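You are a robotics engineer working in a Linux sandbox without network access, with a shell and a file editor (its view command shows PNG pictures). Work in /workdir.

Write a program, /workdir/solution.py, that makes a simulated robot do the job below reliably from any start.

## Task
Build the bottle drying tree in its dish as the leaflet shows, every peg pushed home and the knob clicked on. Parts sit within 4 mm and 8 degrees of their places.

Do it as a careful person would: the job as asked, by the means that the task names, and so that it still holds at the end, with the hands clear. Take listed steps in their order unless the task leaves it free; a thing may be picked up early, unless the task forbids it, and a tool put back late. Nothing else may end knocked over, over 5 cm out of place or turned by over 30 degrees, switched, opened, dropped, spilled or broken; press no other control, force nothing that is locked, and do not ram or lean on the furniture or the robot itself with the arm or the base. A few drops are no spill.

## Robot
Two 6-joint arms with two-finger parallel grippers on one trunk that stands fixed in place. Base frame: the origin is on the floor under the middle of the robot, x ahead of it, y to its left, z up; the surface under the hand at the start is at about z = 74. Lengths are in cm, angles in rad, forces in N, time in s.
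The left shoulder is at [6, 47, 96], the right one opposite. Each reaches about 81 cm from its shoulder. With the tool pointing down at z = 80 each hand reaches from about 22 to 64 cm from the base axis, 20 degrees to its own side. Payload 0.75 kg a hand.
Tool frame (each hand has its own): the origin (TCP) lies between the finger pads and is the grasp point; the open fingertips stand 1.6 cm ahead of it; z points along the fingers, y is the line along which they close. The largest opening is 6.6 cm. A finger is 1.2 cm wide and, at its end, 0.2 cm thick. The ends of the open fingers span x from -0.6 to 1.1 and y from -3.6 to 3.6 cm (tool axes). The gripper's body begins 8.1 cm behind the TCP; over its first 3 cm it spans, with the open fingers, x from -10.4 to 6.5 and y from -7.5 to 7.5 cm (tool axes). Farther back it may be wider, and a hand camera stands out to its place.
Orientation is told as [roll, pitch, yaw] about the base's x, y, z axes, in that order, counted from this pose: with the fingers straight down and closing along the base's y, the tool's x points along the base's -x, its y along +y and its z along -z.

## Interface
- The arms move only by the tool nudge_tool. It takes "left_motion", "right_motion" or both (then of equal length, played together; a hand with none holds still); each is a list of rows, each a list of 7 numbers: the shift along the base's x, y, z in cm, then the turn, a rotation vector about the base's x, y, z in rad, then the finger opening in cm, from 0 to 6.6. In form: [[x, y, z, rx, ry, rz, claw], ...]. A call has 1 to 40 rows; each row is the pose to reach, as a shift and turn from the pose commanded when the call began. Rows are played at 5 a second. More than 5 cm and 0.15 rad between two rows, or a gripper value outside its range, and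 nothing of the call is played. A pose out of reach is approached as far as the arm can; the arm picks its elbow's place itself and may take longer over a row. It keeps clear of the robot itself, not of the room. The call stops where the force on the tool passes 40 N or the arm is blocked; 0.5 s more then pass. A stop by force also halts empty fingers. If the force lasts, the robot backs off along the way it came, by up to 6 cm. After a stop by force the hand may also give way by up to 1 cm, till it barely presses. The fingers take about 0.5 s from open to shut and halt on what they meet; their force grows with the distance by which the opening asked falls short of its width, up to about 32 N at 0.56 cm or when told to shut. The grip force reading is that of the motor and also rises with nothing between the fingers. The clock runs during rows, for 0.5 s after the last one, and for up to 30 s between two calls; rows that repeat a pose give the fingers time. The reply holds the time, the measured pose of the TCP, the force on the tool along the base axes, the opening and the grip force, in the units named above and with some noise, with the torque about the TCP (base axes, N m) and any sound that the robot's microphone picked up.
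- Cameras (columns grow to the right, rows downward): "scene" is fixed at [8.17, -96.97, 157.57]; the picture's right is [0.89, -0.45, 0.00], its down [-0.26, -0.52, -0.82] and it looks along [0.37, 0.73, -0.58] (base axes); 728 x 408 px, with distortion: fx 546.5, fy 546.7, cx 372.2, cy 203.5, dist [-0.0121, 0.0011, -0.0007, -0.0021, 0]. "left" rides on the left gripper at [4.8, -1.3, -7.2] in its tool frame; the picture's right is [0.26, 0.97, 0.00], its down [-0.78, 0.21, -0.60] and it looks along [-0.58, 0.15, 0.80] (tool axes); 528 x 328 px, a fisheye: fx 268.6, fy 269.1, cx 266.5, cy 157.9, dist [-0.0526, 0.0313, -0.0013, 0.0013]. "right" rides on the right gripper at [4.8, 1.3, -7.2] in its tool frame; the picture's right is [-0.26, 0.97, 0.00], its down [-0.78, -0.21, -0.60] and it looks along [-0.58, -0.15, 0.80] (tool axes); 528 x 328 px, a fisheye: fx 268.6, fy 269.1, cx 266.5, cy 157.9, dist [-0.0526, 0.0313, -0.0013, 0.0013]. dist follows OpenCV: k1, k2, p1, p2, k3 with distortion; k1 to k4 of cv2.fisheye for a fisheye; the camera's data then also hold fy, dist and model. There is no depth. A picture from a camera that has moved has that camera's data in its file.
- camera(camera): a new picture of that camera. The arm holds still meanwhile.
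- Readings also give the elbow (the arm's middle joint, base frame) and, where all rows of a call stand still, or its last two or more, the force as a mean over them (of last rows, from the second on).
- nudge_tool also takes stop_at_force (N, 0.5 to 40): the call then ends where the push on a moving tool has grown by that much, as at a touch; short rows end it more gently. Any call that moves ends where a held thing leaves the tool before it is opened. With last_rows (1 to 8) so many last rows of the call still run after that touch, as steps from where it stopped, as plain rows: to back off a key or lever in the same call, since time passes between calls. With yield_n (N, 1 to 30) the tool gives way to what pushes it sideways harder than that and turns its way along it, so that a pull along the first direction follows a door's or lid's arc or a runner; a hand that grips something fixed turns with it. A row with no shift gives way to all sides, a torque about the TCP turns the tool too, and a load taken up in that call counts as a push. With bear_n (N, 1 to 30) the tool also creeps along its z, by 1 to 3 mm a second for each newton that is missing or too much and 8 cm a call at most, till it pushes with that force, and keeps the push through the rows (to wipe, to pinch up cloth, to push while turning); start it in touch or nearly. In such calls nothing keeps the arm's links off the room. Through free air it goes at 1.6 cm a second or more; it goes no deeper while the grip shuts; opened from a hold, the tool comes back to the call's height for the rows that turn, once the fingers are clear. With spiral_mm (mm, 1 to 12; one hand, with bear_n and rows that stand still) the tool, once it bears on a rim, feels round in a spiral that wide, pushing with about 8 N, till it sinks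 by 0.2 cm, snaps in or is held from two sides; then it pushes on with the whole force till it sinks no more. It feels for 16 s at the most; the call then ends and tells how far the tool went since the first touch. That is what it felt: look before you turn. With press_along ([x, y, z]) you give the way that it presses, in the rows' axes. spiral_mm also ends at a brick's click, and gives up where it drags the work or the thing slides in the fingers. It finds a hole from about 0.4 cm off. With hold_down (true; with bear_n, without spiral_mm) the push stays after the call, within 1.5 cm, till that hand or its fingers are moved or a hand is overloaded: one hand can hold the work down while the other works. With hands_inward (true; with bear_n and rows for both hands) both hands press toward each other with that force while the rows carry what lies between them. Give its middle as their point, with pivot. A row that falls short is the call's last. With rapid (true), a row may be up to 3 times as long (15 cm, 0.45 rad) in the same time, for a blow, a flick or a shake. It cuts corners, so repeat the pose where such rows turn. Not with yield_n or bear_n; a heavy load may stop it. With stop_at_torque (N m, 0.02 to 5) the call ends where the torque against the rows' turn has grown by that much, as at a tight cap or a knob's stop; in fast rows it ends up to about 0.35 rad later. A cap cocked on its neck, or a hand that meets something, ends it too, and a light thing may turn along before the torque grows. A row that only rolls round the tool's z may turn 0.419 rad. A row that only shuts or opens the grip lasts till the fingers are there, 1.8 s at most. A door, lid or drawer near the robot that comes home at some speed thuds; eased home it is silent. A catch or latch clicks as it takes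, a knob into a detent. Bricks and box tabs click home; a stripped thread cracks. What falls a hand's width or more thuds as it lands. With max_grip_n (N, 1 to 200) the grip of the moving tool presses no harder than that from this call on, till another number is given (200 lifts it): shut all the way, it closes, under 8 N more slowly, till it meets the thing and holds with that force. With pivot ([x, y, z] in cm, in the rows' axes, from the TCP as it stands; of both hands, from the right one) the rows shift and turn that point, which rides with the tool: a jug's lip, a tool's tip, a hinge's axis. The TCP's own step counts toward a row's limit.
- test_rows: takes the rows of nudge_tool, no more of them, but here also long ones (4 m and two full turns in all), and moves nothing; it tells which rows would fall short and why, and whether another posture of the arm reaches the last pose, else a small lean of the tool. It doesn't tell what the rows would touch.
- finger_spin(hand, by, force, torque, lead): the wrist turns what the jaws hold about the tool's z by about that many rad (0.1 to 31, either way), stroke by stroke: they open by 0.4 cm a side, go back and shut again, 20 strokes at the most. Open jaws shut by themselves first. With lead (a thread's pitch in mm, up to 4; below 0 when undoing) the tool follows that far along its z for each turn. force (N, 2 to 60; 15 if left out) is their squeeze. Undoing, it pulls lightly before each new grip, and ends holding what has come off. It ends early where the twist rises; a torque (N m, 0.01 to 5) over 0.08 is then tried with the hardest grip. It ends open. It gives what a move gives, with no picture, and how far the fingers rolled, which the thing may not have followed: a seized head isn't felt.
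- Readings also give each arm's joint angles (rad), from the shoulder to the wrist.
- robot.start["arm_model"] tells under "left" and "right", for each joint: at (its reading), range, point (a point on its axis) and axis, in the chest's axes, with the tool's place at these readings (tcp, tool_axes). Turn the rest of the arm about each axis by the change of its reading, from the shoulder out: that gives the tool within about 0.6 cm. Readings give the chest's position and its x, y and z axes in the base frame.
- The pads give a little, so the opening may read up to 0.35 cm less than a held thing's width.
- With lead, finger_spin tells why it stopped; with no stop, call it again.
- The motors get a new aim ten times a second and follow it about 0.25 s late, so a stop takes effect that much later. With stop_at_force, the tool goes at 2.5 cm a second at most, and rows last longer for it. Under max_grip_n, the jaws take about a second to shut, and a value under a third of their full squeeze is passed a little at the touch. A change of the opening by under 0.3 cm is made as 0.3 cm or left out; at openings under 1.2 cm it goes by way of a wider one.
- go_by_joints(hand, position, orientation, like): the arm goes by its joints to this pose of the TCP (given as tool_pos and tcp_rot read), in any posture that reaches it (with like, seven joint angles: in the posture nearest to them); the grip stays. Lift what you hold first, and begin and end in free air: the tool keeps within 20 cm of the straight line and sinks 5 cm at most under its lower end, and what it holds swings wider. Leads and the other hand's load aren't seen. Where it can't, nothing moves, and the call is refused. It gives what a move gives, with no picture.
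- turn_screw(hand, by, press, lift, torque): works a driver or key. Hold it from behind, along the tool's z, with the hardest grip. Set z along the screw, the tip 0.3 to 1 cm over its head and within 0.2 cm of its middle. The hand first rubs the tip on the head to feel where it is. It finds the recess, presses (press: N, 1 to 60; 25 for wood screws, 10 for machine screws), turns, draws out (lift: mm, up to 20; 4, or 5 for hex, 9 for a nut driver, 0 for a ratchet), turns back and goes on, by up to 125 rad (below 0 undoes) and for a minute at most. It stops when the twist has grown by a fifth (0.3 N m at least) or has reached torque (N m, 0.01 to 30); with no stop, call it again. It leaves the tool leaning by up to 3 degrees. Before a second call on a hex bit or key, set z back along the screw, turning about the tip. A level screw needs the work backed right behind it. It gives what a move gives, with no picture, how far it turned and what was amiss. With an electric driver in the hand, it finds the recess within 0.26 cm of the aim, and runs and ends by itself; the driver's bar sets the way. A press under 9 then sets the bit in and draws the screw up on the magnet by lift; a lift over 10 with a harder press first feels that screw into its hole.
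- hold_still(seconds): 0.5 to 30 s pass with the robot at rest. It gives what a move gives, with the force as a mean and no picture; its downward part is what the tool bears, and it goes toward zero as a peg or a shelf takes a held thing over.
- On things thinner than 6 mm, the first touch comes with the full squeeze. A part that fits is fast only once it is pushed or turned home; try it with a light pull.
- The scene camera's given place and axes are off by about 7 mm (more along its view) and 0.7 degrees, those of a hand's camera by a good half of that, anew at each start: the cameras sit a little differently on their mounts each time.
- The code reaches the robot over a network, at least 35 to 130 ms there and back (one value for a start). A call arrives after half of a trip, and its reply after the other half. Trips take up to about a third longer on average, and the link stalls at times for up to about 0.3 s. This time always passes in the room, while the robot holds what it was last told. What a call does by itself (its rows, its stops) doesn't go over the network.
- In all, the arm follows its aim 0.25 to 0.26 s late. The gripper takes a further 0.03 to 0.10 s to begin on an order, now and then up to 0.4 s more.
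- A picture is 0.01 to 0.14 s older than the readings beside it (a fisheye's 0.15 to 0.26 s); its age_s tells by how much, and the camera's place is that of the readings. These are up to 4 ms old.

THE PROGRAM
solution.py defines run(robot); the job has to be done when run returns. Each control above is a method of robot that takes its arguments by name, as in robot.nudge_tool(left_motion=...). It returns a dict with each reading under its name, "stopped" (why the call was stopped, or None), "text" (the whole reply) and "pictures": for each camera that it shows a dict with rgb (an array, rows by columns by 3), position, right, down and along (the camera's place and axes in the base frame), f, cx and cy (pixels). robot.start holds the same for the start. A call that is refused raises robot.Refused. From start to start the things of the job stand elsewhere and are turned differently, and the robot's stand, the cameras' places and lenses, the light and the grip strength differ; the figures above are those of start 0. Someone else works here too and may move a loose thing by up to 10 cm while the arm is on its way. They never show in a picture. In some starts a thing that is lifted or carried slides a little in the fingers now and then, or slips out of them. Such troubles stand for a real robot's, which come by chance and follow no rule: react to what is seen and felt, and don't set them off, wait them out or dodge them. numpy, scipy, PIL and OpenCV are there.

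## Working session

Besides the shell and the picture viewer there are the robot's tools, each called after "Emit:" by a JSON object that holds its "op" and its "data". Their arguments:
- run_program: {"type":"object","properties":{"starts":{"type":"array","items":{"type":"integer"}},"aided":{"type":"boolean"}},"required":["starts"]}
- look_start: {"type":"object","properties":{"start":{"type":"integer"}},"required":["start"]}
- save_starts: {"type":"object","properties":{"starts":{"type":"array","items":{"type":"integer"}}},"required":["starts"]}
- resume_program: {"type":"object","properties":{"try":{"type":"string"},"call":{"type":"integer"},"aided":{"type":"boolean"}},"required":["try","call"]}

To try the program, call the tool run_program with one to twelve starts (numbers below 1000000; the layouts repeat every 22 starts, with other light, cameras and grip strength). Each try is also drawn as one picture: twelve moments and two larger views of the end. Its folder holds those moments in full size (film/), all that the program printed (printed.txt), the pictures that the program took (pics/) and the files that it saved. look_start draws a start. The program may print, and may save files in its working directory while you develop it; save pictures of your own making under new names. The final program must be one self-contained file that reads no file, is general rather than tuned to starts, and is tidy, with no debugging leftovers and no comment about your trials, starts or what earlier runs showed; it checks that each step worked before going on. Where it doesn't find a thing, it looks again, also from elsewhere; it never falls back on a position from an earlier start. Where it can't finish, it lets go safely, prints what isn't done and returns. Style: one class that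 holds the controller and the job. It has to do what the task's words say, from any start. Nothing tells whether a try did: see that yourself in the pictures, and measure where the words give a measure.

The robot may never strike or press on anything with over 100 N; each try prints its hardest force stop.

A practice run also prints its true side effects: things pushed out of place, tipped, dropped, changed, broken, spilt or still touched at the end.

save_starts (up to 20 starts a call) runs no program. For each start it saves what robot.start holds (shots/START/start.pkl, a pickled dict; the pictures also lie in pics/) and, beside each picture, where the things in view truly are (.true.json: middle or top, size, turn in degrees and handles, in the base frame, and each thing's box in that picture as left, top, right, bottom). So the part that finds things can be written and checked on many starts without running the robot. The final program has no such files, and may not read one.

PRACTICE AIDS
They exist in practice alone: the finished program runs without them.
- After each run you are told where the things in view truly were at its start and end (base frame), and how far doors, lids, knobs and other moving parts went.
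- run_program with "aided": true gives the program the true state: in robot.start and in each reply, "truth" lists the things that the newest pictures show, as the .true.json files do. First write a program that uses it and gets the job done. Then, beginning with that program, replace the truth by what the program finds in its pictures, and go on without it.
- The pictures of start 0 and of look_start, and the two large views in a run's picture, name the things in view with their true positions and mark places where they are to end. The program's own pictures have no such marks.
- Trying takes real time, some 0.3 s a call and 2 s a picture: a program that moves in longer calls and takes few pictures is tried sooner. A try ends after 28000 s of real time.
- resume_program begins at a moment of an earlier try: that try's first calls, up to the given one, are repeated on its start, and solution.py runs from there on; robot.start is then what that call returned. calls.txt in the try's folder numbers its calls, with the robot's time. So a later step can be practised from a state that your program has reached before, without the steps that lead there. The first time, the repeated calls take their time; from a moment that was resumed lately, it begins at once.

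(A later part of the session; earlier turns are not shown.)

```bash
cd /workdir && cat src/20_eyes.py
```

```text
    # ---------------------------------------------------------------- pictures

    @staticmethod
    def given_camera(picture):
        u, _, v = np.linalg.svd(np.column_stack([picture["right"], picture["down"], picture["along"]]))
        return pose(u @ v, picture["position"])

    @staticmethod
    def true_mount(arm):
        return nudged(arm.mount, arm.errors[12:18])

    def camera(self, view):
        return self.true_tool(view.arm, view.q) @ self.true_mount(view.arm)

    @staticmethod
    def pixels(view, points):
        """Where points in the camera's frame show in the fisheye picture."""
        lens, k = view.lens, view.lens["dist"]
        radius = np.hypot(points[..., 0], points[..., 1]) + 1e-9
        angle = np.arctan2(radius, points[..., 2])
        square = np.minimum(angle, 1.4) ** 2
        scale = angle * (1 + square * (k[0] + square * (k[1] + square * (k[2] + square * k[3])))) / radius
        return points[..., :2] * scale[..., None] * [lens["f"], lens["fy"]] + [lens["cx"], lens["cy"]]

    @staticmethod
    def sample(image, places):
        places = np.asarray(places, np.float32)
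        return cv2.remap(image, places, None, cv2.INTER_LINEAR, borderMode=cv2.BORDER_CONSTANT)

    def look(self, arm):
        picture = self.robot.camera(camera=arm.name)["pictures"][arm.name]
        return self.new_view(arm, picture, self.width(arm))

    def new_view(self, arm, picture, width):
        """A picture with its edge and colour maps."""
        q = self.solve(arm, self.given_camera(picture) @ inverse(arm.mount))
        if arm.seen_at is not None:
            keep = np.exp(-0.05 - abs(q - arm.seen_at) / 0.15)
            slots = np.arange(arm.slot + 6, arm.slot + 12)
            arm.errors[6:12] *= keep
            self.doubt[slots] *= keep[:, None]
            self.doubt[:, slots] *= keep
            self.doubt[slots, slots] += (1 - keep ** 2) * WOBBLE ** 2
        arm.seen_at = q
        image = cv2.GaussianBlur(picture["rgb"].astype(np.float32), (0, 0), 0.6)
        logs = np.log(image + 12)
        gx, gy = (cv2.Sobel(logs, -1, *order, scale=1 / 8) for order in ((1, 0), (0, 1)))
        xx, xy, yy = (gx * gx).sum(2), (gx * gy).sum(2), (gy * gy).sum(2)
        slant = cv2.GaussianBlur(np.dstack([xx - yy, 2 * xy]) / (xx + yy + 0.006)[..., None], (0, 0), 0.8)
        red, green, blue = np.moveaxis(logs, 2, 0)
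        colour = {"red": np.clip((red - 2 * green + blue - 0.15) / 0.25, 0, 1),
                  "teal": np.clip((green - red - 0.05) / 0.2, 0, 1), "cream": blue}
        view = Record(arm=arm, q=q, lens=picture, width=width, image=image, slant=slant, colour=colour)
        view.clear = self.clear_of_fingers(view)
        return view

    @staticmethod
    def finger_lines(width):
        """Points on the three straight sides of each finger's outline, and their tangents."""
        points, tangents = [], []
        for side in (-1, 1):
            y = width / 2
            for a, b, count in (([-1.98, y + 0.485, -3.38], [-0.2, y, 1.62], 20),
                                ([-0.2, y, 1.62], [0.78, y, 1.62], 10),
                                ([0.78, y + 0.19, 1.62], [1.375, y + 1.505, -1.38], 20)):
                a, b = np.multiply(a, [1, side, 1]), np.multiply(b, [1, side, 1])
                points.append(a + np.linspace(0.1, 0.9, count)[:, None] * (b - a))
                tangents.append(np.tile(side * unit(b - a), (count, 1)))
        return np.vstack(points), np.vstack(tangents)

    def clear_of_fingers(self, view):
        clear = np.zeros(view.image.shape[:2], np.uint8)
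        clear[3:-3, 3:-3] = 1
        tip = [(-0.2, 0, 1.62), (0.78, 0, 1.62), (0.78, 0.19, 1.62)]
        root = [(-1.98, 0.48, -3.4), (1.8, 0.48, -3.4), (1.65, 2.1, -2.7)]
        heel = [(-3.2, 0.8, -7), (2.2, 0.6, -7), (1.7, 3.6, -3), (-1.7, 4.2, -3.2), (2.2, 4.6, -5), (-2, 4.6, -7)]
        share = np.linspace(0, 1, 5)[:, None, None, None]
        for side in (-1, 1):
            for corners in (tip + root, root + heel):
                corners = (np.array(corners) + [0, view.width / 2, 0]) * [1, side, 1]
                points = (corners[:, None] * share + corners[None] * (1 - share)).reshape(-1, 3)
                outline = self.pixels(view, carry(inverse(self.true_mount(view.arm)), points))
                cv2.fillConvexPoly(clear, cv2.convexHull(np.round(outline).astype(np.int32)), 0)
        return cv2.erode(clear, np.ones((7, 7), np.uint8)).astype(np.float32)

    def normals(self, view, points, tangents):
        places = self.pixels(view, points)
        along = self.pixels(view, points + 0.02 * tangents) - places
        length = np.linalg.norm(along, axis=1) + 1e-9
        return places, np.c_[-along[:, 1], along[:, 0]] / length[:, None], length / 0.02

    def nearest_edges(self, view, places, normals, reach):
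        """For each place, the offset along its normal of the likeliest edge, and that edge's strength."""
        offsets = np.arange(-reach - 1, reach + 1.01, 0.5)
        lines = places[:, None] + normals[:, None] * offsets[:, None]
        along = np.c_[-normals[:, 1], normals[:, 0]][:, None]
        profile = sum(self.sample(view.image, lines + k * along) for k in (-1, 0, 1)) / 3
        slope = np.linalg.norm(profile[:, 2:] - profile[:, :-2], axis=2)
        middle, offsets = slope[:, 1:-1], offsets[2:-2]
        merit = np.sqrt(middle) * (middle >= slope[:, 2:]) * (middle > slope[:, :-2]) * np.exp(-(offsets / reach) ** 2)
        best, rows = merit.argmax(1), np.arange(len(places))
        a, b, c = (slope[rows, best + k] for k in range(3))
        return offsets[best] + 0.25 * (a - c) / np.minimum(a - 2 * b + c, -1e-6), b * (merit.max(1) > 0)

    def align(self, view, outline, frame, spread, reaches, guess=np.zeros(6)):
        """Fits a model's edges to the picture.

        outline(frame) gives the visible edge points and tangents in the model's own frame, frame is the
        model's expected pose in the camera's frame and spread the covariance of that. Returns the twist
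        that fits, its information, and the share of points that lie on an edge.
        """
        twist, prior = np.array(guess, float), np.linalg.inv(spread)
        for reach in reaches:
            placed = nudged(frame, twist)
            points, tangents = outline(placed)
            if len(points) < 12:
                return None
            places, normals, _ = self.normals(view, carry(placed, points), tangents @ placed[:3, :3].T)
            offsets, strength = self.nearest_edges(view, places, normals, reach)
            targets = places + normals * offsets[:, None]
            for _ in range(3):
                placed = nudged(frame, twist)
                seen = carry(placed, points)
                places = self.pixels(view, seen)
                misses = ((targets - places) * normals).sum(1)
                slope = np.stack([((self.pixels(view, seen + 1e-3 * e) - places) * normals).sum(1) * 1e3
                                  for e in np.eye(3)], 1)
                slope = np.c_[np.cross(seen - placed[:3, 3], slope), slope]
                weights = np.clip((strength - 3) / 12, 0, 1) / (1 + (3 * misses / reach) ** 2) / (0.4 * reach) ** 2
                information = slope.T @ (slope * weights[:, None])
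                evidence = slope.T @ (weights * misses) + information @ twist
                twist = np.linalg.solve(information + prior, evidence)
        return Record(twist=twist, information=information, evidence=evidence, places=places, count=len(places),
                      share=np.mean((abs(misses) < 1.0) & (strength > 5)))

    def absorb(self, slope, fit, noise):
        """Kalman update of the arms' errors and the parts' poses from one fit."""
        linked = self.doubt @ slope.T
        gain = linked @ np.linalg.inv(np.eye(6) + fit.information @ (slope @ linked + noise))
        change = gain @ fit.evidence
        self.doubt -= gain @ fit.information @ linked.T
        self.doubt = (self.doubt + self.doubt.T) / 2
        for arm in self.arms.values():
            arm.errors += change[arm.slot:arm.slot + 21]
        for part in self.parts:
            part.frame = nudged(part.frame, change[part.slot:part.slot + 6])

    def find_fingers(self, view):
        """Learns from the outline of the open fingers how the camera sits on the hand."""
        arm = view.arm
        points, tangents = self.finger_lines(view.width)
        frame = inverse(self.true_mount(arm))
        seen = carry(frame, points)
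        _, normals, _ = self.normals(view, seen, tangents @ frame[:3, :3].T)
        axis = np.arange(-1.3, 1.31, 0.08)
        shifts = np.stack(np.meshgrid(axis, axis, axis[::2]), -1).reshape(-1, 3)
        places = self.pixels(view, seen + shifts[:, None])
        light = np.log(view.image.sum(2) + 30)
        contrast = np.clip(self.sample(light, places - 2.5 * normals) - self.sample(light, places + 2.5 * normals),
                           -1.2, 1.2).sum(1)
        slope = np.zeros((6, len(self.doubt)))
        lever = np.cross(np.eye(3), -self.true_mount(arm)[:3, 3]).T
        slope[:, arm.slot + 12:arm.slot + 18] = -np.kron(np.eye(2), frame[:3, :3]) @ np.block(
            [[np.eye(3), np.zeros((3, 3))], [lever, np.eye(3)]])
        noise = np.diag(np.repeat([0.002, 0.03], 3) ** 2)
        fit = self.align(view, lambda _: (points, tangents), frame, slope @ self.doubt @ slope.T + noise,
                         (5, 4, 3, 2, 2), np.r_[0, 0, 0, shifts[contrast.argmax()]])
        if fit.share < 0.8:
            return False
        self.absorb(slope, fit, noise)
        view.clear = self.clear_of_fingers(view)
        return True

    # ---------------------------------------------------------------- parts

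    def new_part(self, kind, frame):
        part = Record(kind=kind, frame=frame, slot=len(self.doubt), state="loose", sightings=0, rack=kind == "peg")
        self.doubt = np.pad(self.doubt, (0, 6))
        self.parts.append(part)
        self.forget(part)
        return part

    def forget(self, part, spread=None):
        """Drops all that ties a part's pose to earlier pictures; it stands upright on the board."""
        if spread is None:
            lean = 0.02 if part.kind == "peg" else 0.003
            spread = [lean, lean, 1.0, 3.0, 3.0, 0.03]
        slots = np.arange(part.slot, part.slot + 6)
        self.doubt[slots] = 0
        self.doubt[:, slots] = 0
        self.doubt[slots, slots] = np.square(spread)

    def solids(self, part):
        return SHAPES[part.kind] + (SHAPES["holder"] if part.rack else [])

    def place_of(self, part):
        for arm in self.arms.values():
            if arm.load and arm.load.part is part:
                return self.tool(arm) @ self.true_mount(arm) @ arm.load.frame
        return part.frame

    def outliner(self, view, part):
        """The function that gives a part's visible edges for a pose in the camera's frame."""
        to_camera = inverse(self.camera(view))
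        others = [(other, to_camera @ self.place_of(other)) for other in self.parts
                  if other is not part and other.state != "lost"]

        def outline(frame):
            eye = inverse(frame)[:3, 3]
            step = np.clip(np.linalg.norm(eye - UP * BOUNDS[part.kind][0]) / 100, 0.1, 0.3)
            points, tangents = map(np.vstack, zip(*(edges(solid, eye, step) for solid in self.solids(part))))
            seen = carry(frame, points)
            places, _, stretch = self.normals(view, seen, tangents @ frame[:3, :3].T)
            shown = (self.sample(view.clear, places[None])[0] > 0.99) & (stretch * np.linalg.norm(seen, axis=1) > 60)
            for blocker, placed in [(part, frame)] + others:
                height, radius = BOUNDS[blocker.kind]
                middle, rays = carry(placed, UP * height), seen / np.linalg.norm(seen, axis=1)[:, None]
                near = np.flatnonzero(shown & (np.linalg.norm(np.cross(rays, middle), axis=1) < radius))
                if len(near):
                    sight = carry(inverse(placed), seen[near, None] - rays[near, None] * SIGHT_STEPS[:, None])
                    for solid in self.solids(blocker):
                        shown[near] &= ~contains(solid, sight).any(1)
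            return points[shown], tangents[shown]

        return outline

    def sweep(self, view, outline, frame, spread, spins):
        """The twist, out of shifts across the picture and spins about the part's axis, that fits best."""
        distance = np.linalg.norm(frame[:3, 3])
        ray = frame[:3, 3] / distance
        across = np.linalg.svd(ray[None])[2][1:]
        flat = across @ spread[3:, 3:] @ across.T + np.eye(2) * (distance / 270) ** 2
        limit = min(3.2 * np.sqrt(np.linalg.eigvalsh(flat)[1]), distance / 5)
        axis = np.arange(0, limit, max(distance / 200, limit / 22))
        grid = np.stack(np.meshgrid(*[np.r_[-axis[:0:-1], axis]] * 2), -1).reshape(-1, 2)
        surprise = (grid @ np.linalg.inv(flat) * grid).sum(1)
        shifts, surprise = grid[surprise < 12] @ across, surprise[surprise < 12]
        best, twist = -np.inf, np.zeros(6)
        for spin in spins:
            spun = nudged(frame, np.r_[frame[:3, 2] * spin, 0, 0, 0])
            points, tangents = outline(spun)
            if len(points) < 12:
                continue
            seen = carry(spun, points)
            places, normals, _ = self.normals(view, seen, tangents @ spun[:3, :3].T)
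            middle = seen.mean(0)
            moved = places + (self.pixels(view, middle + shifts) - self.pixels(view, middle))[:, None]
            wanted = np.c_[normals[:, 0] ** 2 - normals[:, 1] ** 2, 2 * normals[:, 0] * normals[:, 1]]
            merit = (self.sample(view.slant * view.clear[..., None], moved) * wanted).sum(2).mean(1) - 0.004 * surprise
            if merit.max() > best:
                best, twist = merit.max(), np.r_[frame[:3, 2] * spin, shifts[merit.argmax()]]
        return twist

    def fit_part(self, view, part):
        """Fits a standing or built part near where it is expected."""
        arm, camera = view.arm, self.camera(view)
        origin, tool = part.frame[:3, 3], self.true_tool(arm, view.q)
        joints = self.jacobian(arm, view.q + arm.errors[:6], origin)
        spin = np.vstack([tool[:3, :3], np.cross(tool[:3, :3].T, origin - camera[:3, 3]).T])
        slope = np.zeros((6, len(self.doubt)))
        slope[:, arm.slot:arm.slot + 15] = -np.hstack([joints, joints, spin])
        slope[3:, arm.slot + 15:arm.slot + 21] = -np.hstack([tool[:3, :3], np.eye(3)])
        slope[:, part.slot:part.slot + 6] = np.eye(6)
        slope = np.kron(np.eye(2), camera[:3, :3].T) @ slope
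        frame = inverse(camera) @ part.frame
        noise = np.diag(np.repeat([0.004, 0.001 * np.linalg.norm(frame[:3, 3])], 3) ** 2)
        noise[3:, 3:] += 0.005 ** 2 * np.outer(frame[:3, 3], frame[:3, 3])
        spread = slope @ self.doubt @ slope.T + noise
        doubt = np.sqrt(frame[:3, 2] @ spread[:3, :3] @ frame[:3, 2]) if part.kind in ("hub", "dish") else 0
        spins = np.arange(0, min(3 * doubt + 0.01, 0.8), 0.11)
        outline = self.outliner(view, part)
        guess = self.sweep(view, outline, frame, spread, np.r_[-spins[:0:-1], spins])
        fit = self.align(view, outline, frame, spread, (5, 3.5, 2.5, 2, 2), guess)
        if fit:
            fit.slope, fit.noise = slope, noise
            fit.surprise = fit.twist @ np.linalg.solve(spread, fit.twist)
        return fit

    def track(self, view, part, least=40):
        """Updates a part's pose, and the arm's calibration, from a picture. False if it doesn't show."""
        fit = self.fit_part(view, part)
        if not fit or fit.count < least or fit.share < 0.55 or fit.surprise > 40:
            return False
        self.absorb(fit.slope, fit, fit.noise)
        part.sightings += 1
        return True

    def fit_load(self, view, slack=1.0):
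        """Fits the held part; between the pads it can only shift along them and turn about their normal."""
        load, to_camera = view.arm.load, inverse(self.true_mount(view.arm))
        lever = np.cross(np.eye(3), load.taken[:3, 3] - carry(to_camera, load.contact)).T
        slope = np.block([[np.eye(3), np.zeros((3, 3))], [lever, np.eye(3)]]) @ np.kron(np.eye(2), to_camera[:3, :3])
        spread = slope @ np.diag(np.square([0.015, 0.012 * slack, 0.03, 0.06 * slack, 0.08, 0.08 * slack])) @ slope.T
        outline = self.outliner(view, load.part)
        guess = self.sweep(view, outline, load.taken, spread, [0.0])
        fit = self.align(view, outline, load.taken, spread, (6, 4, 3, 2, 2), guess)
        if fit:
            fit.surprise = fit.twist @ np.linalg.solve(spread, fit.twist)
            fit.frame = nudged(load.taken, fit.twist)
        return fit

    def spot(self, view, kind):
        """Places on the board, best first, where the colours suggest an upright part of this kind."""
        colour, levels, gap = {
            "dish": ("red", [(1.0, 7.5), (1.0, 4.0)], 3.5), "hub": ("red", [(1.0, 1.2), (3.0, 1.2), (5.0, 1.2)], 3.5),
            "cup": ("teal", [(3.6, 2.2), (2.5, 1.0)], 1.6), "knob": ("cream", [(2.3, 0.9)], 1.3),
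            "peg": ("cream", [(3.0, 0.2), (4.5, 0.2), (6.0, 0.2), (7.5, 0.2)], 1.1)}[kind]
        camera = self.camera(view)
        cell = 0.3 if colour == "cream" else 0.6
        ground = np.stack(np.meshgrid(np.arange(19, 72, cell), np.arange(-42, 42, cell) + camera[1, 3], [BOARD]), -1)[:, :, 0]
        away = (ground - camera[:3, 3]) * [1, 1, 0]
        away /= np.linalg.norm(away, axis=2, keepdims=True) + 1e-9
        aside = np.cross(UP, away)
        layers = np.dstack([view.colour[colour], view.clear])

        def at(height, radius, angle):
            points = ground + UP * height + radius * (np.cos(angle) * aside + np.sin(angle) * away)
            return np.moveaxis(self.sample(layers, self.pixels(view, carry(inverse(camera), points))), 2, 0)

        merit, shown, count = 0, 0, 0
        for height, radius in levels:
            for angle in np.arange(0, 6.2, np.pi if kind == "peg" else np.pi / 4):
                inside, inside_clear = at(height, radius, angle)
                outside, outside_clear = at(height, levels[0][1] + gap, angle)
                weight = inside_clear * outside_clear
                merit, shown, count = merit + weight * np.clip(inside - outside, -1, 0.8), shown + weight, count + 1
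        merit = (merit / np.maximum(shown, 0.7 * count)).astype(np.float32)
        size = 2 * int(2.0 / cell) + 1
        merit = cv2.GaussianBlur(merit, (0, 0), 0.8)
        peaks = (merit == cv2.dilate(merit, np.ones((size, size), np.uint8))) & (merit > 0.33)
        return ground[peaks][np.argsort(-merit[peaks])]
```

```bash
cd /workdir && cat src/dev.py xl.py x5.py ov.py vis.py
```

```text
import pickle,os,time,traceback
np.set_printoptions(precision=2,suppress=True,linewidth=170)
RESUME=None
class Spy:
    def __init__(s,robot):
        s.r=robot; s.start=robot.start; s.Refused=robot.Refused; s.n=0; s.log=[]
    def __getattr__(s,k):
        f=getattr(s.r,k)
        def g(**kw):
            o=f(**kw); s.n+=1; s.log.append((s.n,k,kw,o)); return o
        return g
class Dev(TreeBuilder):
    def __init__(s,robot):
        s.robot=Spy(robot)
        if RESUME: s.restore(RESUME)
        else: super().__init__(s.robot)
        if not hasattr(s,'reading'): s.reading=s.robot.hold_still(seconds=.5)
        s.nv=0; os.makedirs('ov',exist_ok=True); os.makedirs('st',exist_ok=True); s.out=open('dev.txt','w'); s.fits=[]; s.lags=[]
    def say(s,*a): print('[%d %.0f]'%(s.robot.n,s.reading['t']),*a,file=s.out,flush=True)
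    def note(s,reply):
        super().note(reply)
        ex={k:v for k,v in reply.items() if k not in s.robot.start and k not in('truth',) and 'allow a turn' not in k and 'mean force' not in k}
        ex.pop('stops so far',None)
        if reply['stopped'] or ex: s.say('  !!',reply['stopped'],ex)
    def play(s,paths,**k):
        ok=super().play(paths,**k)
        for h in paths:
            a=s.arms[h]
            if ok and h+'_mean force' in s.reading: s.lags.append((h,s.joints(a),s.aimed(a)-s.joints(a),s.jacobian(a,s.joints(a)).T@np.r_[s.reading[h+'_ft_torque'],np.array(s.reading[h+'_mean force'])/100]))
        return ok
    def show(s,arm,tag=''):
        h=arm.name; s.say(tag,h,s.tool(arm)[:3,3],'lag',np.round((s.aimed(arm)-s.joints(arm))*1000),'F',s.reading[h+'_wrist_force'],'w',s.width(arm),s.reading[h+'_grasp_force'])
    def new_view(s,arm,picture,width):
        v=super().new_view(arm,picture,width); v.n=s.robot.n; v.ov=picture['rgb'].copy(); return v
    def mark(s,v,places,ok):
        if not hasattr(v,'big'): v.big=cv2.resize(v.ov,None,fx=2,fy=2,interpolation=cv2.INTER_CUBIC)
        for p in places: cv2.circle(v.big,(int(p[0]*2+1),int(p[1]*2+1)),1,(0,255,0) if ok else (0,128,255),-1)
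        cv2.imwrite('ov/%04d.jpg'%v.n,v.big[::-1,::-1,::-1])
    def fit_part(s,v,part):
        s.lastfit=super().fit_part(v,part); return s.lastfit
    def track(s,v,part,*a,**k):
        old=part.frame; ok=super().track(v,part,*a,**k); f=s.lastfit
        if f is not None:
            s.mark(v,f.places,ok)
            if ok or part.sightings: s.say('  track',v.arm.name[0],part.kind,part.slot,ok,'n',f.count,'sh %.2f su %.1f'%(f.share,f.surprise),part.frame[:3,3],'yaw %.1f tilt %.1f'%(np.degrees(heading(part.frame)),np.degrees(np.arccos(min(1,part.frame[2,2])))),'d',part.frame[:3,3]-old[:3,3])
        return ok
    def checkpoint(s,name):
        d={k:v for k,v in s.__dict__.items() if k not in('robot','out','lastfit','fits','lags')}
        pickle.dump((s.robot.n,d),open(f'st/{name}.pkl','wb')); s.say('checkpoint',name)
    def restore(s,path):
        s.robot.n,d=pickle.load(open(path,'rb')); s.__dict__.update(d)
    def finish(s):
        pickle.dump(s.robot.log,open('log.pkl','wb')); pickle.dump(s.lags,open('lags.pkl','wb'))
    def go(s,arm,T):
        q=s.joints_for(arm,T); s.through(arm,[q+s.lag(arm,q,np.sign(q-s.joints(arm)))])
    def eye(s,arm,target,R,d):
        m=s.true_mount(arm); return pose(R,np.array(target)-R@(m[:3,3]+m[:3,2]*d))
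def run(robot):
    s=Dev(robot)
    try: job(s)
    except Exception: s.say(traceback.format_exc()); print(traceback.format_exc())
    s.finish()
def boot(s):
    L,R=s.arms['left'],s.arms['right']
    for a in (L,R):
        s.say(s.find_fingers(s.new_view(a,s.robot.start['pictures'][a.name],6.6)),a.errors[12:18]); s.take_aim(a)
    for t in s.robot.start['truth']:
        k=t['name'].split()[-1]
        if k not in SHAPES: continue
        p=s.new_part(k,pose(about_z(np.radians(t['yaw'])),[*t['centre'][:2],75])); s.forget(p,[.003,.003,.02,.05,.05,.02])
def near(s,k,x,y): return min([p for p in s.parts if p.kind==k and p.state=='loose'],key=lambda p:np.hypot(*(p.frame[:2,3]-[x,y])))
def see(s,a,kinds=('dish','hub','peg')):
    v=s.look(a)
    for k in kinds:
        for p in s.parts:
            if p.kind==k and p.state!='held' and np.linalg.norm(p.frame[:3,3]-s.camera(v)[:3,3])<30: s.track(v,p)
    return v
def seeload(s,v,slack=1):
    f=s.fit_load(v,slack); a=v.arm; s.mark(v,f.places,True); a.load.frame=f.frame; T=s.true_mount(a)@f.frame; T0=s.true_mount(a)@a.load.taken
    s.say('  load n',f.count,'sh %.2f su %.1f'%(f.share,f.surprise),T[:3,3],T[:3,2]*57.3,'tw',twist_between(T0,T)*[57,57,57,1,1,1])
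def pick(s,R,p,h,rot,op,f=200):
    G=lambda dz:pose(rot,p.frame[:3,3]+UP*(h+dz)-rot@[.3,0,.8])
    R.opening=op; s.go(R,G(11)); s.slide(R,G(6)); v=s.look(R); s.track(v,p); s.settle(R,G(2.5),-UP); v=s.look(R); s.track(v,p)
    s.settle(R,G(2.5),-UP); s.slide(R,G(0),.5); s.say('miss',twist_between(s.tool(R),G(0))); v=s.look(R); s.track(v,p); fr=inverse(s.camera(v))@p.frame
    s.grip(R,0,f); s.show(R,'gripped'); T=s.tool(R); p.state='held'
    R.load=Record(part=p,frame=fr,taken=fr,contact=np.array([.3,0,.8]))
    seeload(s,s.look(R)); p.rack=False
    s.slide(R,shifted(T,UP*4),.6); s.slide(R,shifted(T,UP*12)); s.show(R,'lifted'); seeload(s,s.look(R))
def hover(s,a,place,gap,targets,n=3):
    goal=lambda g:place()@pose(place=UP*g)@inverse(s.true_mount(a)@a.load.frame)
    d=-place()[:3,2]
    s.go(a,goal(gap+5)); s.go(a,goal(gap+1))
    for i in range(n):
        v=s.look(a); seeload(s,v)
        for t in targets: s.track(v,t)
        m=twist_between(s.place_of(a.load.part),place()@pose(place=UP*gap)); s.say('  hover miss',m[:3]*57,place()[:3,:3].T@m[3:])
        if i<n-1: s.settle(a,goal(gap),d)
def rel(s,a,place,tag=''):
    T=inverse(place)@s.place_of(a.load.part); h=a.name
    s.say(tag,'rel',T[:3,3],turn_of(T[:3,:3])*57,'lag',np.round((s.aimed(a)-s.joints(a))*1000),'F',s.reading.get(h+'_mean force',s.reading[h+'_wrist_force']),s.width(a))

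def spun(s,a,S,T):
    cur=(T@(s.true_mount(a)@a.load.frame)[:3,:3])
    return S@pose(about_z(heading(pose(S[:3,:3].T@cur))))
def push(s,a,place,fmax,bias=0,each=None):
    ax=-place[:3,2]; goal=place@inverse(s.true_mount(a)@a.load.frame); F=0
    left=lambda:(goal[:3,3]-s.tool(a)[:3,3])@ax
    for i in range(30):
        l=left(); s.press(a,shifted(goal,-ax*(l-.35)),ax,unit(ax-UP*bias)*F); rel(s,a,place,'F=%.0f'%F)
        if each: each(i)
        if l-left()<.22: F+=3
        if F>fmax or left()<-1.5: break
def release(s,a,place,op):
    p=a.load.part; s.relax(a); rel(s,a,place,'relaxed'); s.grip(a,op); p.state='built'; p.frame=place; a.load=None; T=s.tool(a); s.slide(a,shifted(T,-T[:3,2]*7))
def job(s):
    L,R=s.arms['left'],s.arms['right']; boot(s)
    s.go(L,pose(hand_turn(-.3),[33,24,98]));see(s,L)
    s.go(L,pose(hand_turn(-.9),[33,22,90]));see(s,L)
    PL=pose(hand_turn(-.3),[28,34,100]); PR=pose(hand_turn(.3),[28,-34,100]); s.go(L,PL)
    s.go(R,pose(hand_turn(.3),[33,-22,96]));see(s,R)
    s.go(R,pose(hand_turn(.9),[33,-14,92]));see(s,R)
    d=near(s,'dish',0,0); par=d; seat=DISH_SEAT; H=[]
    for a,xy,yaw,park,off in((R,(41,-18),.785,PR,0),(L,(40,15),np.radians(-69),PL,0),(L,(23,19),np.radians(-30),PL,np.pi/4)):
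        h=near(s,'hub',*xy); pick(s,a,h,6.65,hand_turn(yaw,.3),3); s.slide(a,shifted(s.tool(a),UP*8*(len(H)>0)))
        base=par.frame@pose(about_z(np.pi/4*(len(H)>0)),UP*seat)
        k=np.round((heading(h.frame)-yaw+(.9 if a is R else -.9)-heading(base))/QUARTER)
        place=lambda:par.frame@pose(about_z(np.pi/4*(len(H)>0)+k*QUARTER),UP*seat)
        hover(s,a,place,2.2,[d]+H,2); push(s,a,place(),6); release(s,a,place(),3); s.forget(h,[.01,.01,.05,.2,.2,.2]); see(s,a,('dish','hub')); s.go(a,park)
        par=h; seat=HUB_SEAT; H.append(h)
    p=near(s,'peg',34,-29); pick(s,R,p,4.2,hand_turn(.9),3); s.slide(R,shifted(s.tool(R),UP*8))
    k=np.argmin([(h.frame@socket_frame(k))[1,3] for k in range(4)])
    place=lambda:spun(s,R,h.frame@socket_frame(k)@pose(place=-UP*SOCKET_DEPTH),hand_turn(1.57,.715))
    hover(s,R,place,2.4,H); s.checkpoint('hover')
    def each(i):
        if i%4==3:
            v=s.look(R); seeload(s,v,3)
            for q in H+[d]: s.forget(q,[.03,.03,.05,.5,.5,.1]); s.track(v,q)
    push(s,R,place(),27,.1,each); s.relax(R); each(3); s.checkpoint('pushed')
import sys,glob,cv2,vis,pickle
r=glob.glob(f'/workdir/runs/{sys.argv[1]}*')[0]; ims=[]; L=None
for n in sys.argv[3:]:
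    im=cv2.imread(f'{r}/ov/{int(n):04d}.jpg')
    if im is None:
        L=L or pickle.load(open(r+'/log.pkl','rb')); o=[o for m,c,k,o in L if m==int(n)][0]; im=cv2.resize(list(o['pictures'].values())[0]['rgb'][::-1,::-1,::-1],None,fx=2,fy=2)
    if sys.argv[2]=='c': im=im[220:,300:760]
    im=im.copy(); cv2.putText(im,n,(8,28),0,1,(0,255,255),2); ims.append(im[...,::-1])
vis.mont(ims,4 if sys.argv[2]=='c' else min(len(ims),2 if len(ims)<5 else 3),'v/a.png',1 if sys.argv[2]=='c' else (.8 if len(ims)<5 else .55))
import numpy as np,cv2,pickle,sys,glob
from base import *
def load(r): return pickle.load(open(glob.glob(f'/workdir/runs/{r}*/log.pkl')[0],'rb'))
def pics(L,tag=None): return [(l,l['o']['pictures'][l['cam']]) for l in L if 'cam' in l and (tag is None or l['tag']==tag)]
def mont(ims,n,path,scale=1):
    H=max(i.shape[0] for i in ims);W=max(i.shape[1] for i in ims)
    ims=[np.pad(i,((0,H-i.shape[0]),(0,W-i.shape[1]),(0,0))) for i in ims]
    while len(ims)%n: ims.append(ims[0]*0)
    m=np.vstack([np.hstack(ims[i:i+n]) for i in range(0,len(ims),n)])
    if scale!=1: m=cv2.resize(m,None,fx=scale,fy=scale,interpolation=cv2.INTER_CUBIC if scale>1 else cv2.INTER_AREA)
    cv2.imwrite(path,m[:,:,::-1])
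def ray(P,uv):
    uv=np.array(uv,float).reshape(-1,1,2); K=np.array([[P['f'],0,P['cx']],[0,P['fy'],P['cy']],[0,0,1]])
    x=(cv2.fisheye.undistortPoints(uv,K,np.array(P['dist'])) if P['model']=='fisheye' else cv2.undistortPoints(uv,K,np.array(P['dist']))).reshape(-1,2)
    return np.c_[x,np.ones(len(x))]@np.array([P['right'],P['down'],P['along']])
def onz(P,uv,z):
    r=ray(P,uv); return P['position']+r*((z-P['position'][2])/r[:,2:3])
```

View /workdir/start0/pics/000_scene.png

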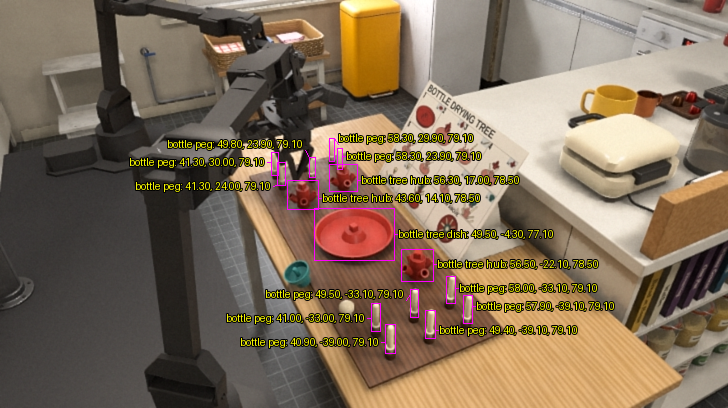

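```bash
cd /workdir && ls runs runs/013_start13 runs/013_start13/film && tail -75 runs/013_start13/dev.txt | cut -c1-200
```

```text
runs:
002_start1
003_start4
004_start4
005_start4
006_start13
007_start13
008_start13
009_start13
010_start13
011_start13
012_start13
013_start13

runs/013_start13:
calls.txt
dev.txt
film
film.png
lags.pkl
log.pkl
ov
pics
printed.txt
solution.py
st

runs/013_start13/film:
00_0s.png
01_17s.png
02_37s.png
03_55s.png
04_71s.png
05_92s.png
06_111s.png
07_132s.png
08_158s.png
09_186s.png
10_218s.png
11_251s.png
[109 161]   load n 430 sh 0.75 su 2.1 [ 1.93 -0.12  7.  ] [-16.06   0.77 -55.  ] tw [ 0.53 -0.55 -0.15 -0.05  0.01 -0.03]
[113 167]   load n 428 sh 0.73 su 1.3 [ 1.95 -0.13  7.04] [-16.41   0.82 -54.9 ] tw [ 0.54 -0.19 -0.26 -0.03  0.    0.01]
[113 167]   track l dish 42 False n 159 sh 0.48 su 2.7 [37.   -1.   74.99] yaw -89.8 tilt 0.1 d [0. 0. 0.]
[113 167]   track l hub 48 True n 54 sh 0.72 su 0.6 [36.94 -1.01 83.  ] yaw -135.1 tilt 0.6 d [-0.01 -0.01 -0.02]
[113 167]   hover miss [-0.36 -0.73  0.19] [ 0.01 -0.04 -1.16]
[116 172]   load n 428 sh 0.75 su 1.5 [ 1.96 -0.13  7.04] [-16.55   0.86 -54.85] tw [ 0.57 -0.04 -0.29 -0.02  0.    0.02]
[116 172]   track l dish 42 False n 158 sh 0.54 su 2.6 [37.   -1.   74.99] yaw -89.8 tilt 0.1 d [0. 0. 0.]
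[116 172]   track l hub 48 True n 50 sh 0.76 su 2.2 [36.94 -1.02 82.97] yaw -135.2 tilt 0.4 d [ 0.   -0.01 -0.03]
[116 172]   hover miss [-0.53 -0.17 -0.06] [ 0.04 -0.04  0.08]
[117 173] F=0 rel [0.01 0.01 1.23] [0.28 0.31 0.09] lag [ -4. -26.  -1.  -1.  -3.   7.] F [2.3, -4.8, 0.5] 1.47
[118 174] F=0 rel [0.01 0.02 0.38] [0.2  0.23 0.13] lag [ -4. -24.  -4.   0.  -1.   5.] F [3.1, -4.3, 0.7] 1.47
[119 175] F=0 rel [ 0.12 -0.06  0.21] [-0.42 -0.19  0.24] lag [ -4. -13.  -3.   1.   0.   4.] F [1.8, -3.6, 6.3] 1.47
[120 176] F=3 rel [ 0.12 -0.06  0.21] [-0.58 -0.2   0.22] lag [-3. -3.  1.  2.  2.  5.] F [0.2, 0.2, 7.5] 1.47
[121 178] F=6 rel [ 0.13 -0.07  0.21] [-0.74 -0.29  0.21] lag [-3.  7.  0.  4. 10.  5.] F [0.4, -1.9, 12.2] 1.47
[122 179] relaxed rel [ 0.13 -0.12  0.25] [-0.86 -0.18  0.22] lag [  1. -30.  -7.   0.  -2.   2.] F [0.9, -1.3, -0.9] 1.47
[125 183]   track l hub 108 True n 409 sh 0.74 su 1.2 [36.98 -1.08 88.34] yaw -0.2 tilt 0.8 d [ 0.05 -0.02 -0.01]
[129 190]   track r peg 102 True n 182 sh 0.92 su 1.0 [ 34.49 -29.52  75.  ] yaw -90.0 tilt 0.1 d [-0.01 -0.    0.  ]
[133 196]   track r peg 102 True n 250 sh 0.85 su 0.6 [ 34.49 -29.51  75.01] yaw -90.0 tilt 0.1 d [0. 0. 0.]
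[138 207] miss [-0.   -0.    0.    0.01 -0.05 -0.11]
[139 207]   track r peg 102 True n 285 sh 0.92 su 0.8 [ 34.49 -29.51  75.  ] yaw -90.0 tilt 0.1 d [ 0.  0. -0.]
[140 208] gripped right [ 34.61 -29.32  80.03] lag [ 4. -5.  4.  3. -6. -4.] F [0.7, -0.6, 5.6] w 1.04 32.6
[141 208]   load n 160 sh 0.87 su 4.8 [ 0.13 -0.06  5.05] [  0.22   0.58 -57.3 ] tw [ 0.58 -0.35 -0.02 -0.13 -0.02 -0.07]
[143 213] lifted right [ 34.49 -29.51  92.33] lag [ -1. -22. -16.   1.  -7.   2.] F [-1.0, 0.1, -3.1] w 1.04 32.9
[144 213]   load n 88 sh 0.70 su 3.8 [0.16 0.   5.04] [  0.36   0.16 -57.3 ] tw [ 0.17 -0.49 -0.04 -0.11  0.05 -0.09]
[148 219]   load n 91 sh 0.74 su 4.7 [ 0.15 -0.03  5.05] [ -0.02   0.3  -57.3 ] tw [ 0.3  -0.11 -0.05 -0.12  0.02 -0.08]
[148 219]   track r hub 48 True n 206 sh 0.92 su 1.1 [36.93 -1.01 82.98] yaw -135.2 tilt 0.5 d [-0.    0.01  0.01]
[148 219]   track r hub 108 True n 220 sh 0.78 su 1.0 [36.94 -1.07 88.37] yaw -0.1 tilt 0.9 d [-0.03  0.01  0.03]
[148 219]   hover miss [ 0.85  0.44 -0.12] [ 0.03  0.12 -0.98]
[151 224]   load n 88 sh 0.78 su 4.0 [ 0.16 -0.02  5.05] [  0.09   0.2  -57.3 ] tw [ 0.23 -0.3  -0.05 -0.12  0.03 -0.08]
[151 224]   track r hub 48 True n 223 sh 0.91 su 0.7 [36.94 -1.02 82.94] yaw -135.2 tilt 0.6 d [ 0.   -0.   -0.01]
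[151 224]   track r hub 108 True n 214 sh 0.78 su 0.7 [36.94 -1.1  88.38] yaw -0.1 tilt 0.9 d [-0.   -0.02  0.01]
[151 224]   hover miss [ 0.02  0.   -0.12] [ 0.04  0.01 -0.01]
[154 228]   load n 88 sh 0.73 su 4.1 [ 0.16 -0.02  5.06] [  0.06   0.19 -57.3 ] tw [ 0.23 -0.29 -0.06 -0.12  0.03 -0.07]
[154 228]   track r hub 48 True n 228 sh 0.95 su 0.8 [36.94 -1.03 82.93] yaw -135.2 tilt 0.7 d [-0. -0. -0.]
[154 228]   track r hub 108 True n 207 sh 0.81 su 0.5 [36.94 -1.1  88.38] yaw -0.1 tilt 0.8 d [-0.   -0.    0.01]
[154 228]   hover miss [-0.03  0.14  0.25] [-0.03  0.    0.09]
[154 228] checkpoint hover
[155 229] F=0 rel [0.04 0.01 2.05] [-0.    0.2   0.16] lag [  7.  -7. -19.   5.  -6.   1.] F [-3.4, -2.4, -0.2] 1.04
[156 230] F=0 rel [0.04 0.01 1.82] [0.06 0.15 0.07] lag [  6.  -5. -20.   5.  -5.  -1.] F [-3.3, -2.8, -0.1] 1.04
[157 232] F=0 rel [-0.05  0.2   1.69] [0.17 0.21 0.19] lag [  7.  -5. -15.   7.  -8.  -3.] F [-2.6, -4.1, 0.2] 1.04
[158 233] F=3 rel [-0.21  0.26  1.51] [0.28 0.48 0.14] lag [ 13.  -2. -11.  -0.  -7.   0.] F [-2.4, -3.1, 3.2] 1.04
[159 233]   load n 85 sh 0.78 su 0.9 [ 0.15 -0.02  5.03] [  0.31   0.21 -57.3 ] tw [ 0.24 -0.55  0.   -0.13  0.03 -0.1 ]
[159 233]   track r hub 48 True n 196 sh 0.94 su 0.5 [36.91 -0.83 82.95] yaw -134.9 tilt 0.3 d [-0.02  0.19  0.02]
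[159 233]   track r hub 108 True n 205 sh 0.85 su 0.8 [36.9  -0.77 88.4 ] yaw 0.9 tilt 0.7 d [-0.04  0.33  0.03]
[159 233]   track r dish 42 False n 38 sh 0.97 su 0.3 [37.01 -1.   74.99] yaw -89.7 tilt 0.0 d [0. 0. 0.]
[160 234] F=6 rel [-0.3   0.25  1.31] [0.62 0.6  0.1 ] lag [ 18.   5. -12.  -1.  -1.  -2.] F [-1.5, -4.5, 5.1] 1.04
[161 235] F=9 rel [-0.5   0.21  1.06] [0.37 0.71 0.27] lag [23.  8. -5.  2. -6. -5.] F [-1.4, -4.8, 7.8] 1.04
[162 237] F=9 rel [-0.52  0.21  0.77] [0.42 0.81 0.09] lag [23.  8. -6. -2. -5. -5.] F [-1.8, -5.7, 8.9] 1.04
[163 238] F=9 rel [-0.54  0.36  0.54] [0.5  0.89 0.13] lag [25.  6. -2. -3. -7. -4.] F [-2.5, -6.8, 9.7] 1.04
[164 238]   load n 65 sh 0.51 su 3.9 [-0.01  0.05  5.05] [ -0.05  -0.02 -57.3 ] tw [ 0.02 -0.18 -0.04 -0.29  0.09 -0.07]
[164 238]   track r hub 48 True n 174 sh 0.95 su 7.6 [36.88 -0.4  82.97] yaw -134.9 tilt 4.6 d [-0.03  0.46  0.03]
[164 238]   track r hub 108 True n 160 sh 0.87 su 5.1 [36.87  0.07 88.48] yaw 0.2 tilt 1.1 d [-0.03  0.86  0.08]
[164 238]   track r dish 42 False n 38 sh 1.00 su 0.4 [37.01 -1.   74.99] yaw -89.7 tilt 0.0 d [0. 0. 0.]
[165 239] F=9 rel [-0.72  0.43  0.41] [0.21 0.63 0.17] lag [25. 11. -4.  1. -7. -8.] F [-1.9, -6.0, 9.9] 1.04
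[166 240] F=12 rel [-0.78  0.42  0.21] [0.15 0.54 0.55] lag [30. 13.  1.  4. -5. -6.] F [-1.4, -8.0, 11.2] 1.04
[167 242] F=15 rel [-1.    0.52 -0.07] [0.39 0.71 0.37] lag [34. 17.  4. -2. -0. -9.] F [-1.9, -9.4, 13.9] 1.04
[168 243] F=15 rel [-0.97  0.54 -0.19] [0.35 0.59 0.45] lag [ 36.  21.   4.   4.  -3. -12.] F [-2.4, -11.2, 14.4] 1.06
[169 243]   load n 116 sh 0.43 su 9.3 [0.72 0.03 5.2 ] [  0.81  -0.22 -57.29] tw [-0.18 -1.02  0.06  0.44  0.08  0.08]
[169 243]   track r hub 48 True n 190 sh 0.88 su 8.0 [36.86 -0.06 82.98] yaw -135.1 tilt 9.2 d [-0.01  0.38  0.04]
[169 243]   track r hub 108 True n 123 sh 0.78 su 6.4 [36.8   0.67 88.61] yaw 0.1 tilt 3.0 d [-0.07  0.61  0.14]
[169 243]   track r dish 42 False n 32 sh 1.00 su 1.0 [37.01 -1.   74.99] yaw -89.7 tilt 0.0 d [0. 0. 0.]
[170 244] F=18 rel [-0.39  0.13 -0.49] [0.85 1.52 0.45] lag [45. 26.  5. -2. -2. -5.] F [-1.9, -12.0, 16.8] 1.04
[171 246] F=21 rel [-0.48  0.03 -0.75] [0.51 1.64 0.45] lag [51. 26. 11. -1. -7. -8.] F [-1.7, -11.6, 17.7] 1.06
[172 247] F=21 rel [-0.56  0.04 -0.88] [0.67 1.66 0.45] lag [51. 31.  7. -3. -5. -7.] F [-1.3, -12.4, 18.8] 1.04
[173 248] F=24 rel [-0.74  0.26 -1.03] [1.25 1.58 0.69] lag [54. 37.  9. -6.  7. -6.] F [-0.8, -14.2, 20.8] 1.04
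[174 248]   load n 116 sh 0.44 su 7.4 [0.7  0.12 5.38] [ -3.57  -1.17 -57.18] tw [-1.14  3.37  0.1   0.43  0.16  0.26]
[174 248]   track r hub 48 True n 202 sh 0.89 su 1.1 [36.8   0.11 82.94] yaw -135.2 tilt 10.7 d [-0.04  0.23  0.01]
[174 248]   track r hub 108 True n 123 sh 0.78 su 1.1 [36.71  1.13 88.6 ] yaw 0.4 tilt 3.3 d [-0.09  0.46 -0.  ]
[174 248]   track r dish 42 False n 27 sh 0.96 su 0.7 [37.01 -1.   74.99] yaw -89.7 tilt 0.0 d [0. 0. 0.]
[175 249] F=27 rel [-0.97  0.21 -1.28] [-2.12 -1.18  0.88] lag [61. 45.  9. -8.  8. -3.] F [-0.6, -15.1, 25.3] 1.04
[177 251]   load n 51 sh 0.76 su 6.0 [-0.16  0.03  4.85] [  1.31  -0.89 -57.28] tw [-0.86 -1.49 -0.11 -0.43  0.08 -0.27]
[177 251]   track r hub 48 True n 210 sh 0.87 su 1.5 [36.88 -0.05 83.02] yaw -135.4 tilt 10.2 d [ 0.07 -0.15  0.07]
[177 251]   track r hub 108 True n 153 sh 0.86 su 0.9 [36.85  0.99 88.6 ] yaw 0.0 tilt 4.0 d [ 0.15 -0.13  0.01]
[177 251]   track r dish 42 False n 21 sh 1.00 su 0.7 [37.01 -1.   74.99] yaw -89.7 tilt 0.0 d [0. 0. 0.]
[177 251] checkpoint pushed
```

```bash
cd /workdir && python3 ov.py 013 f 154 159 164 169 174 177; tail -20 runs/013_start13/printed.txt | cut -c1-400
```

```text
(no output)
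```

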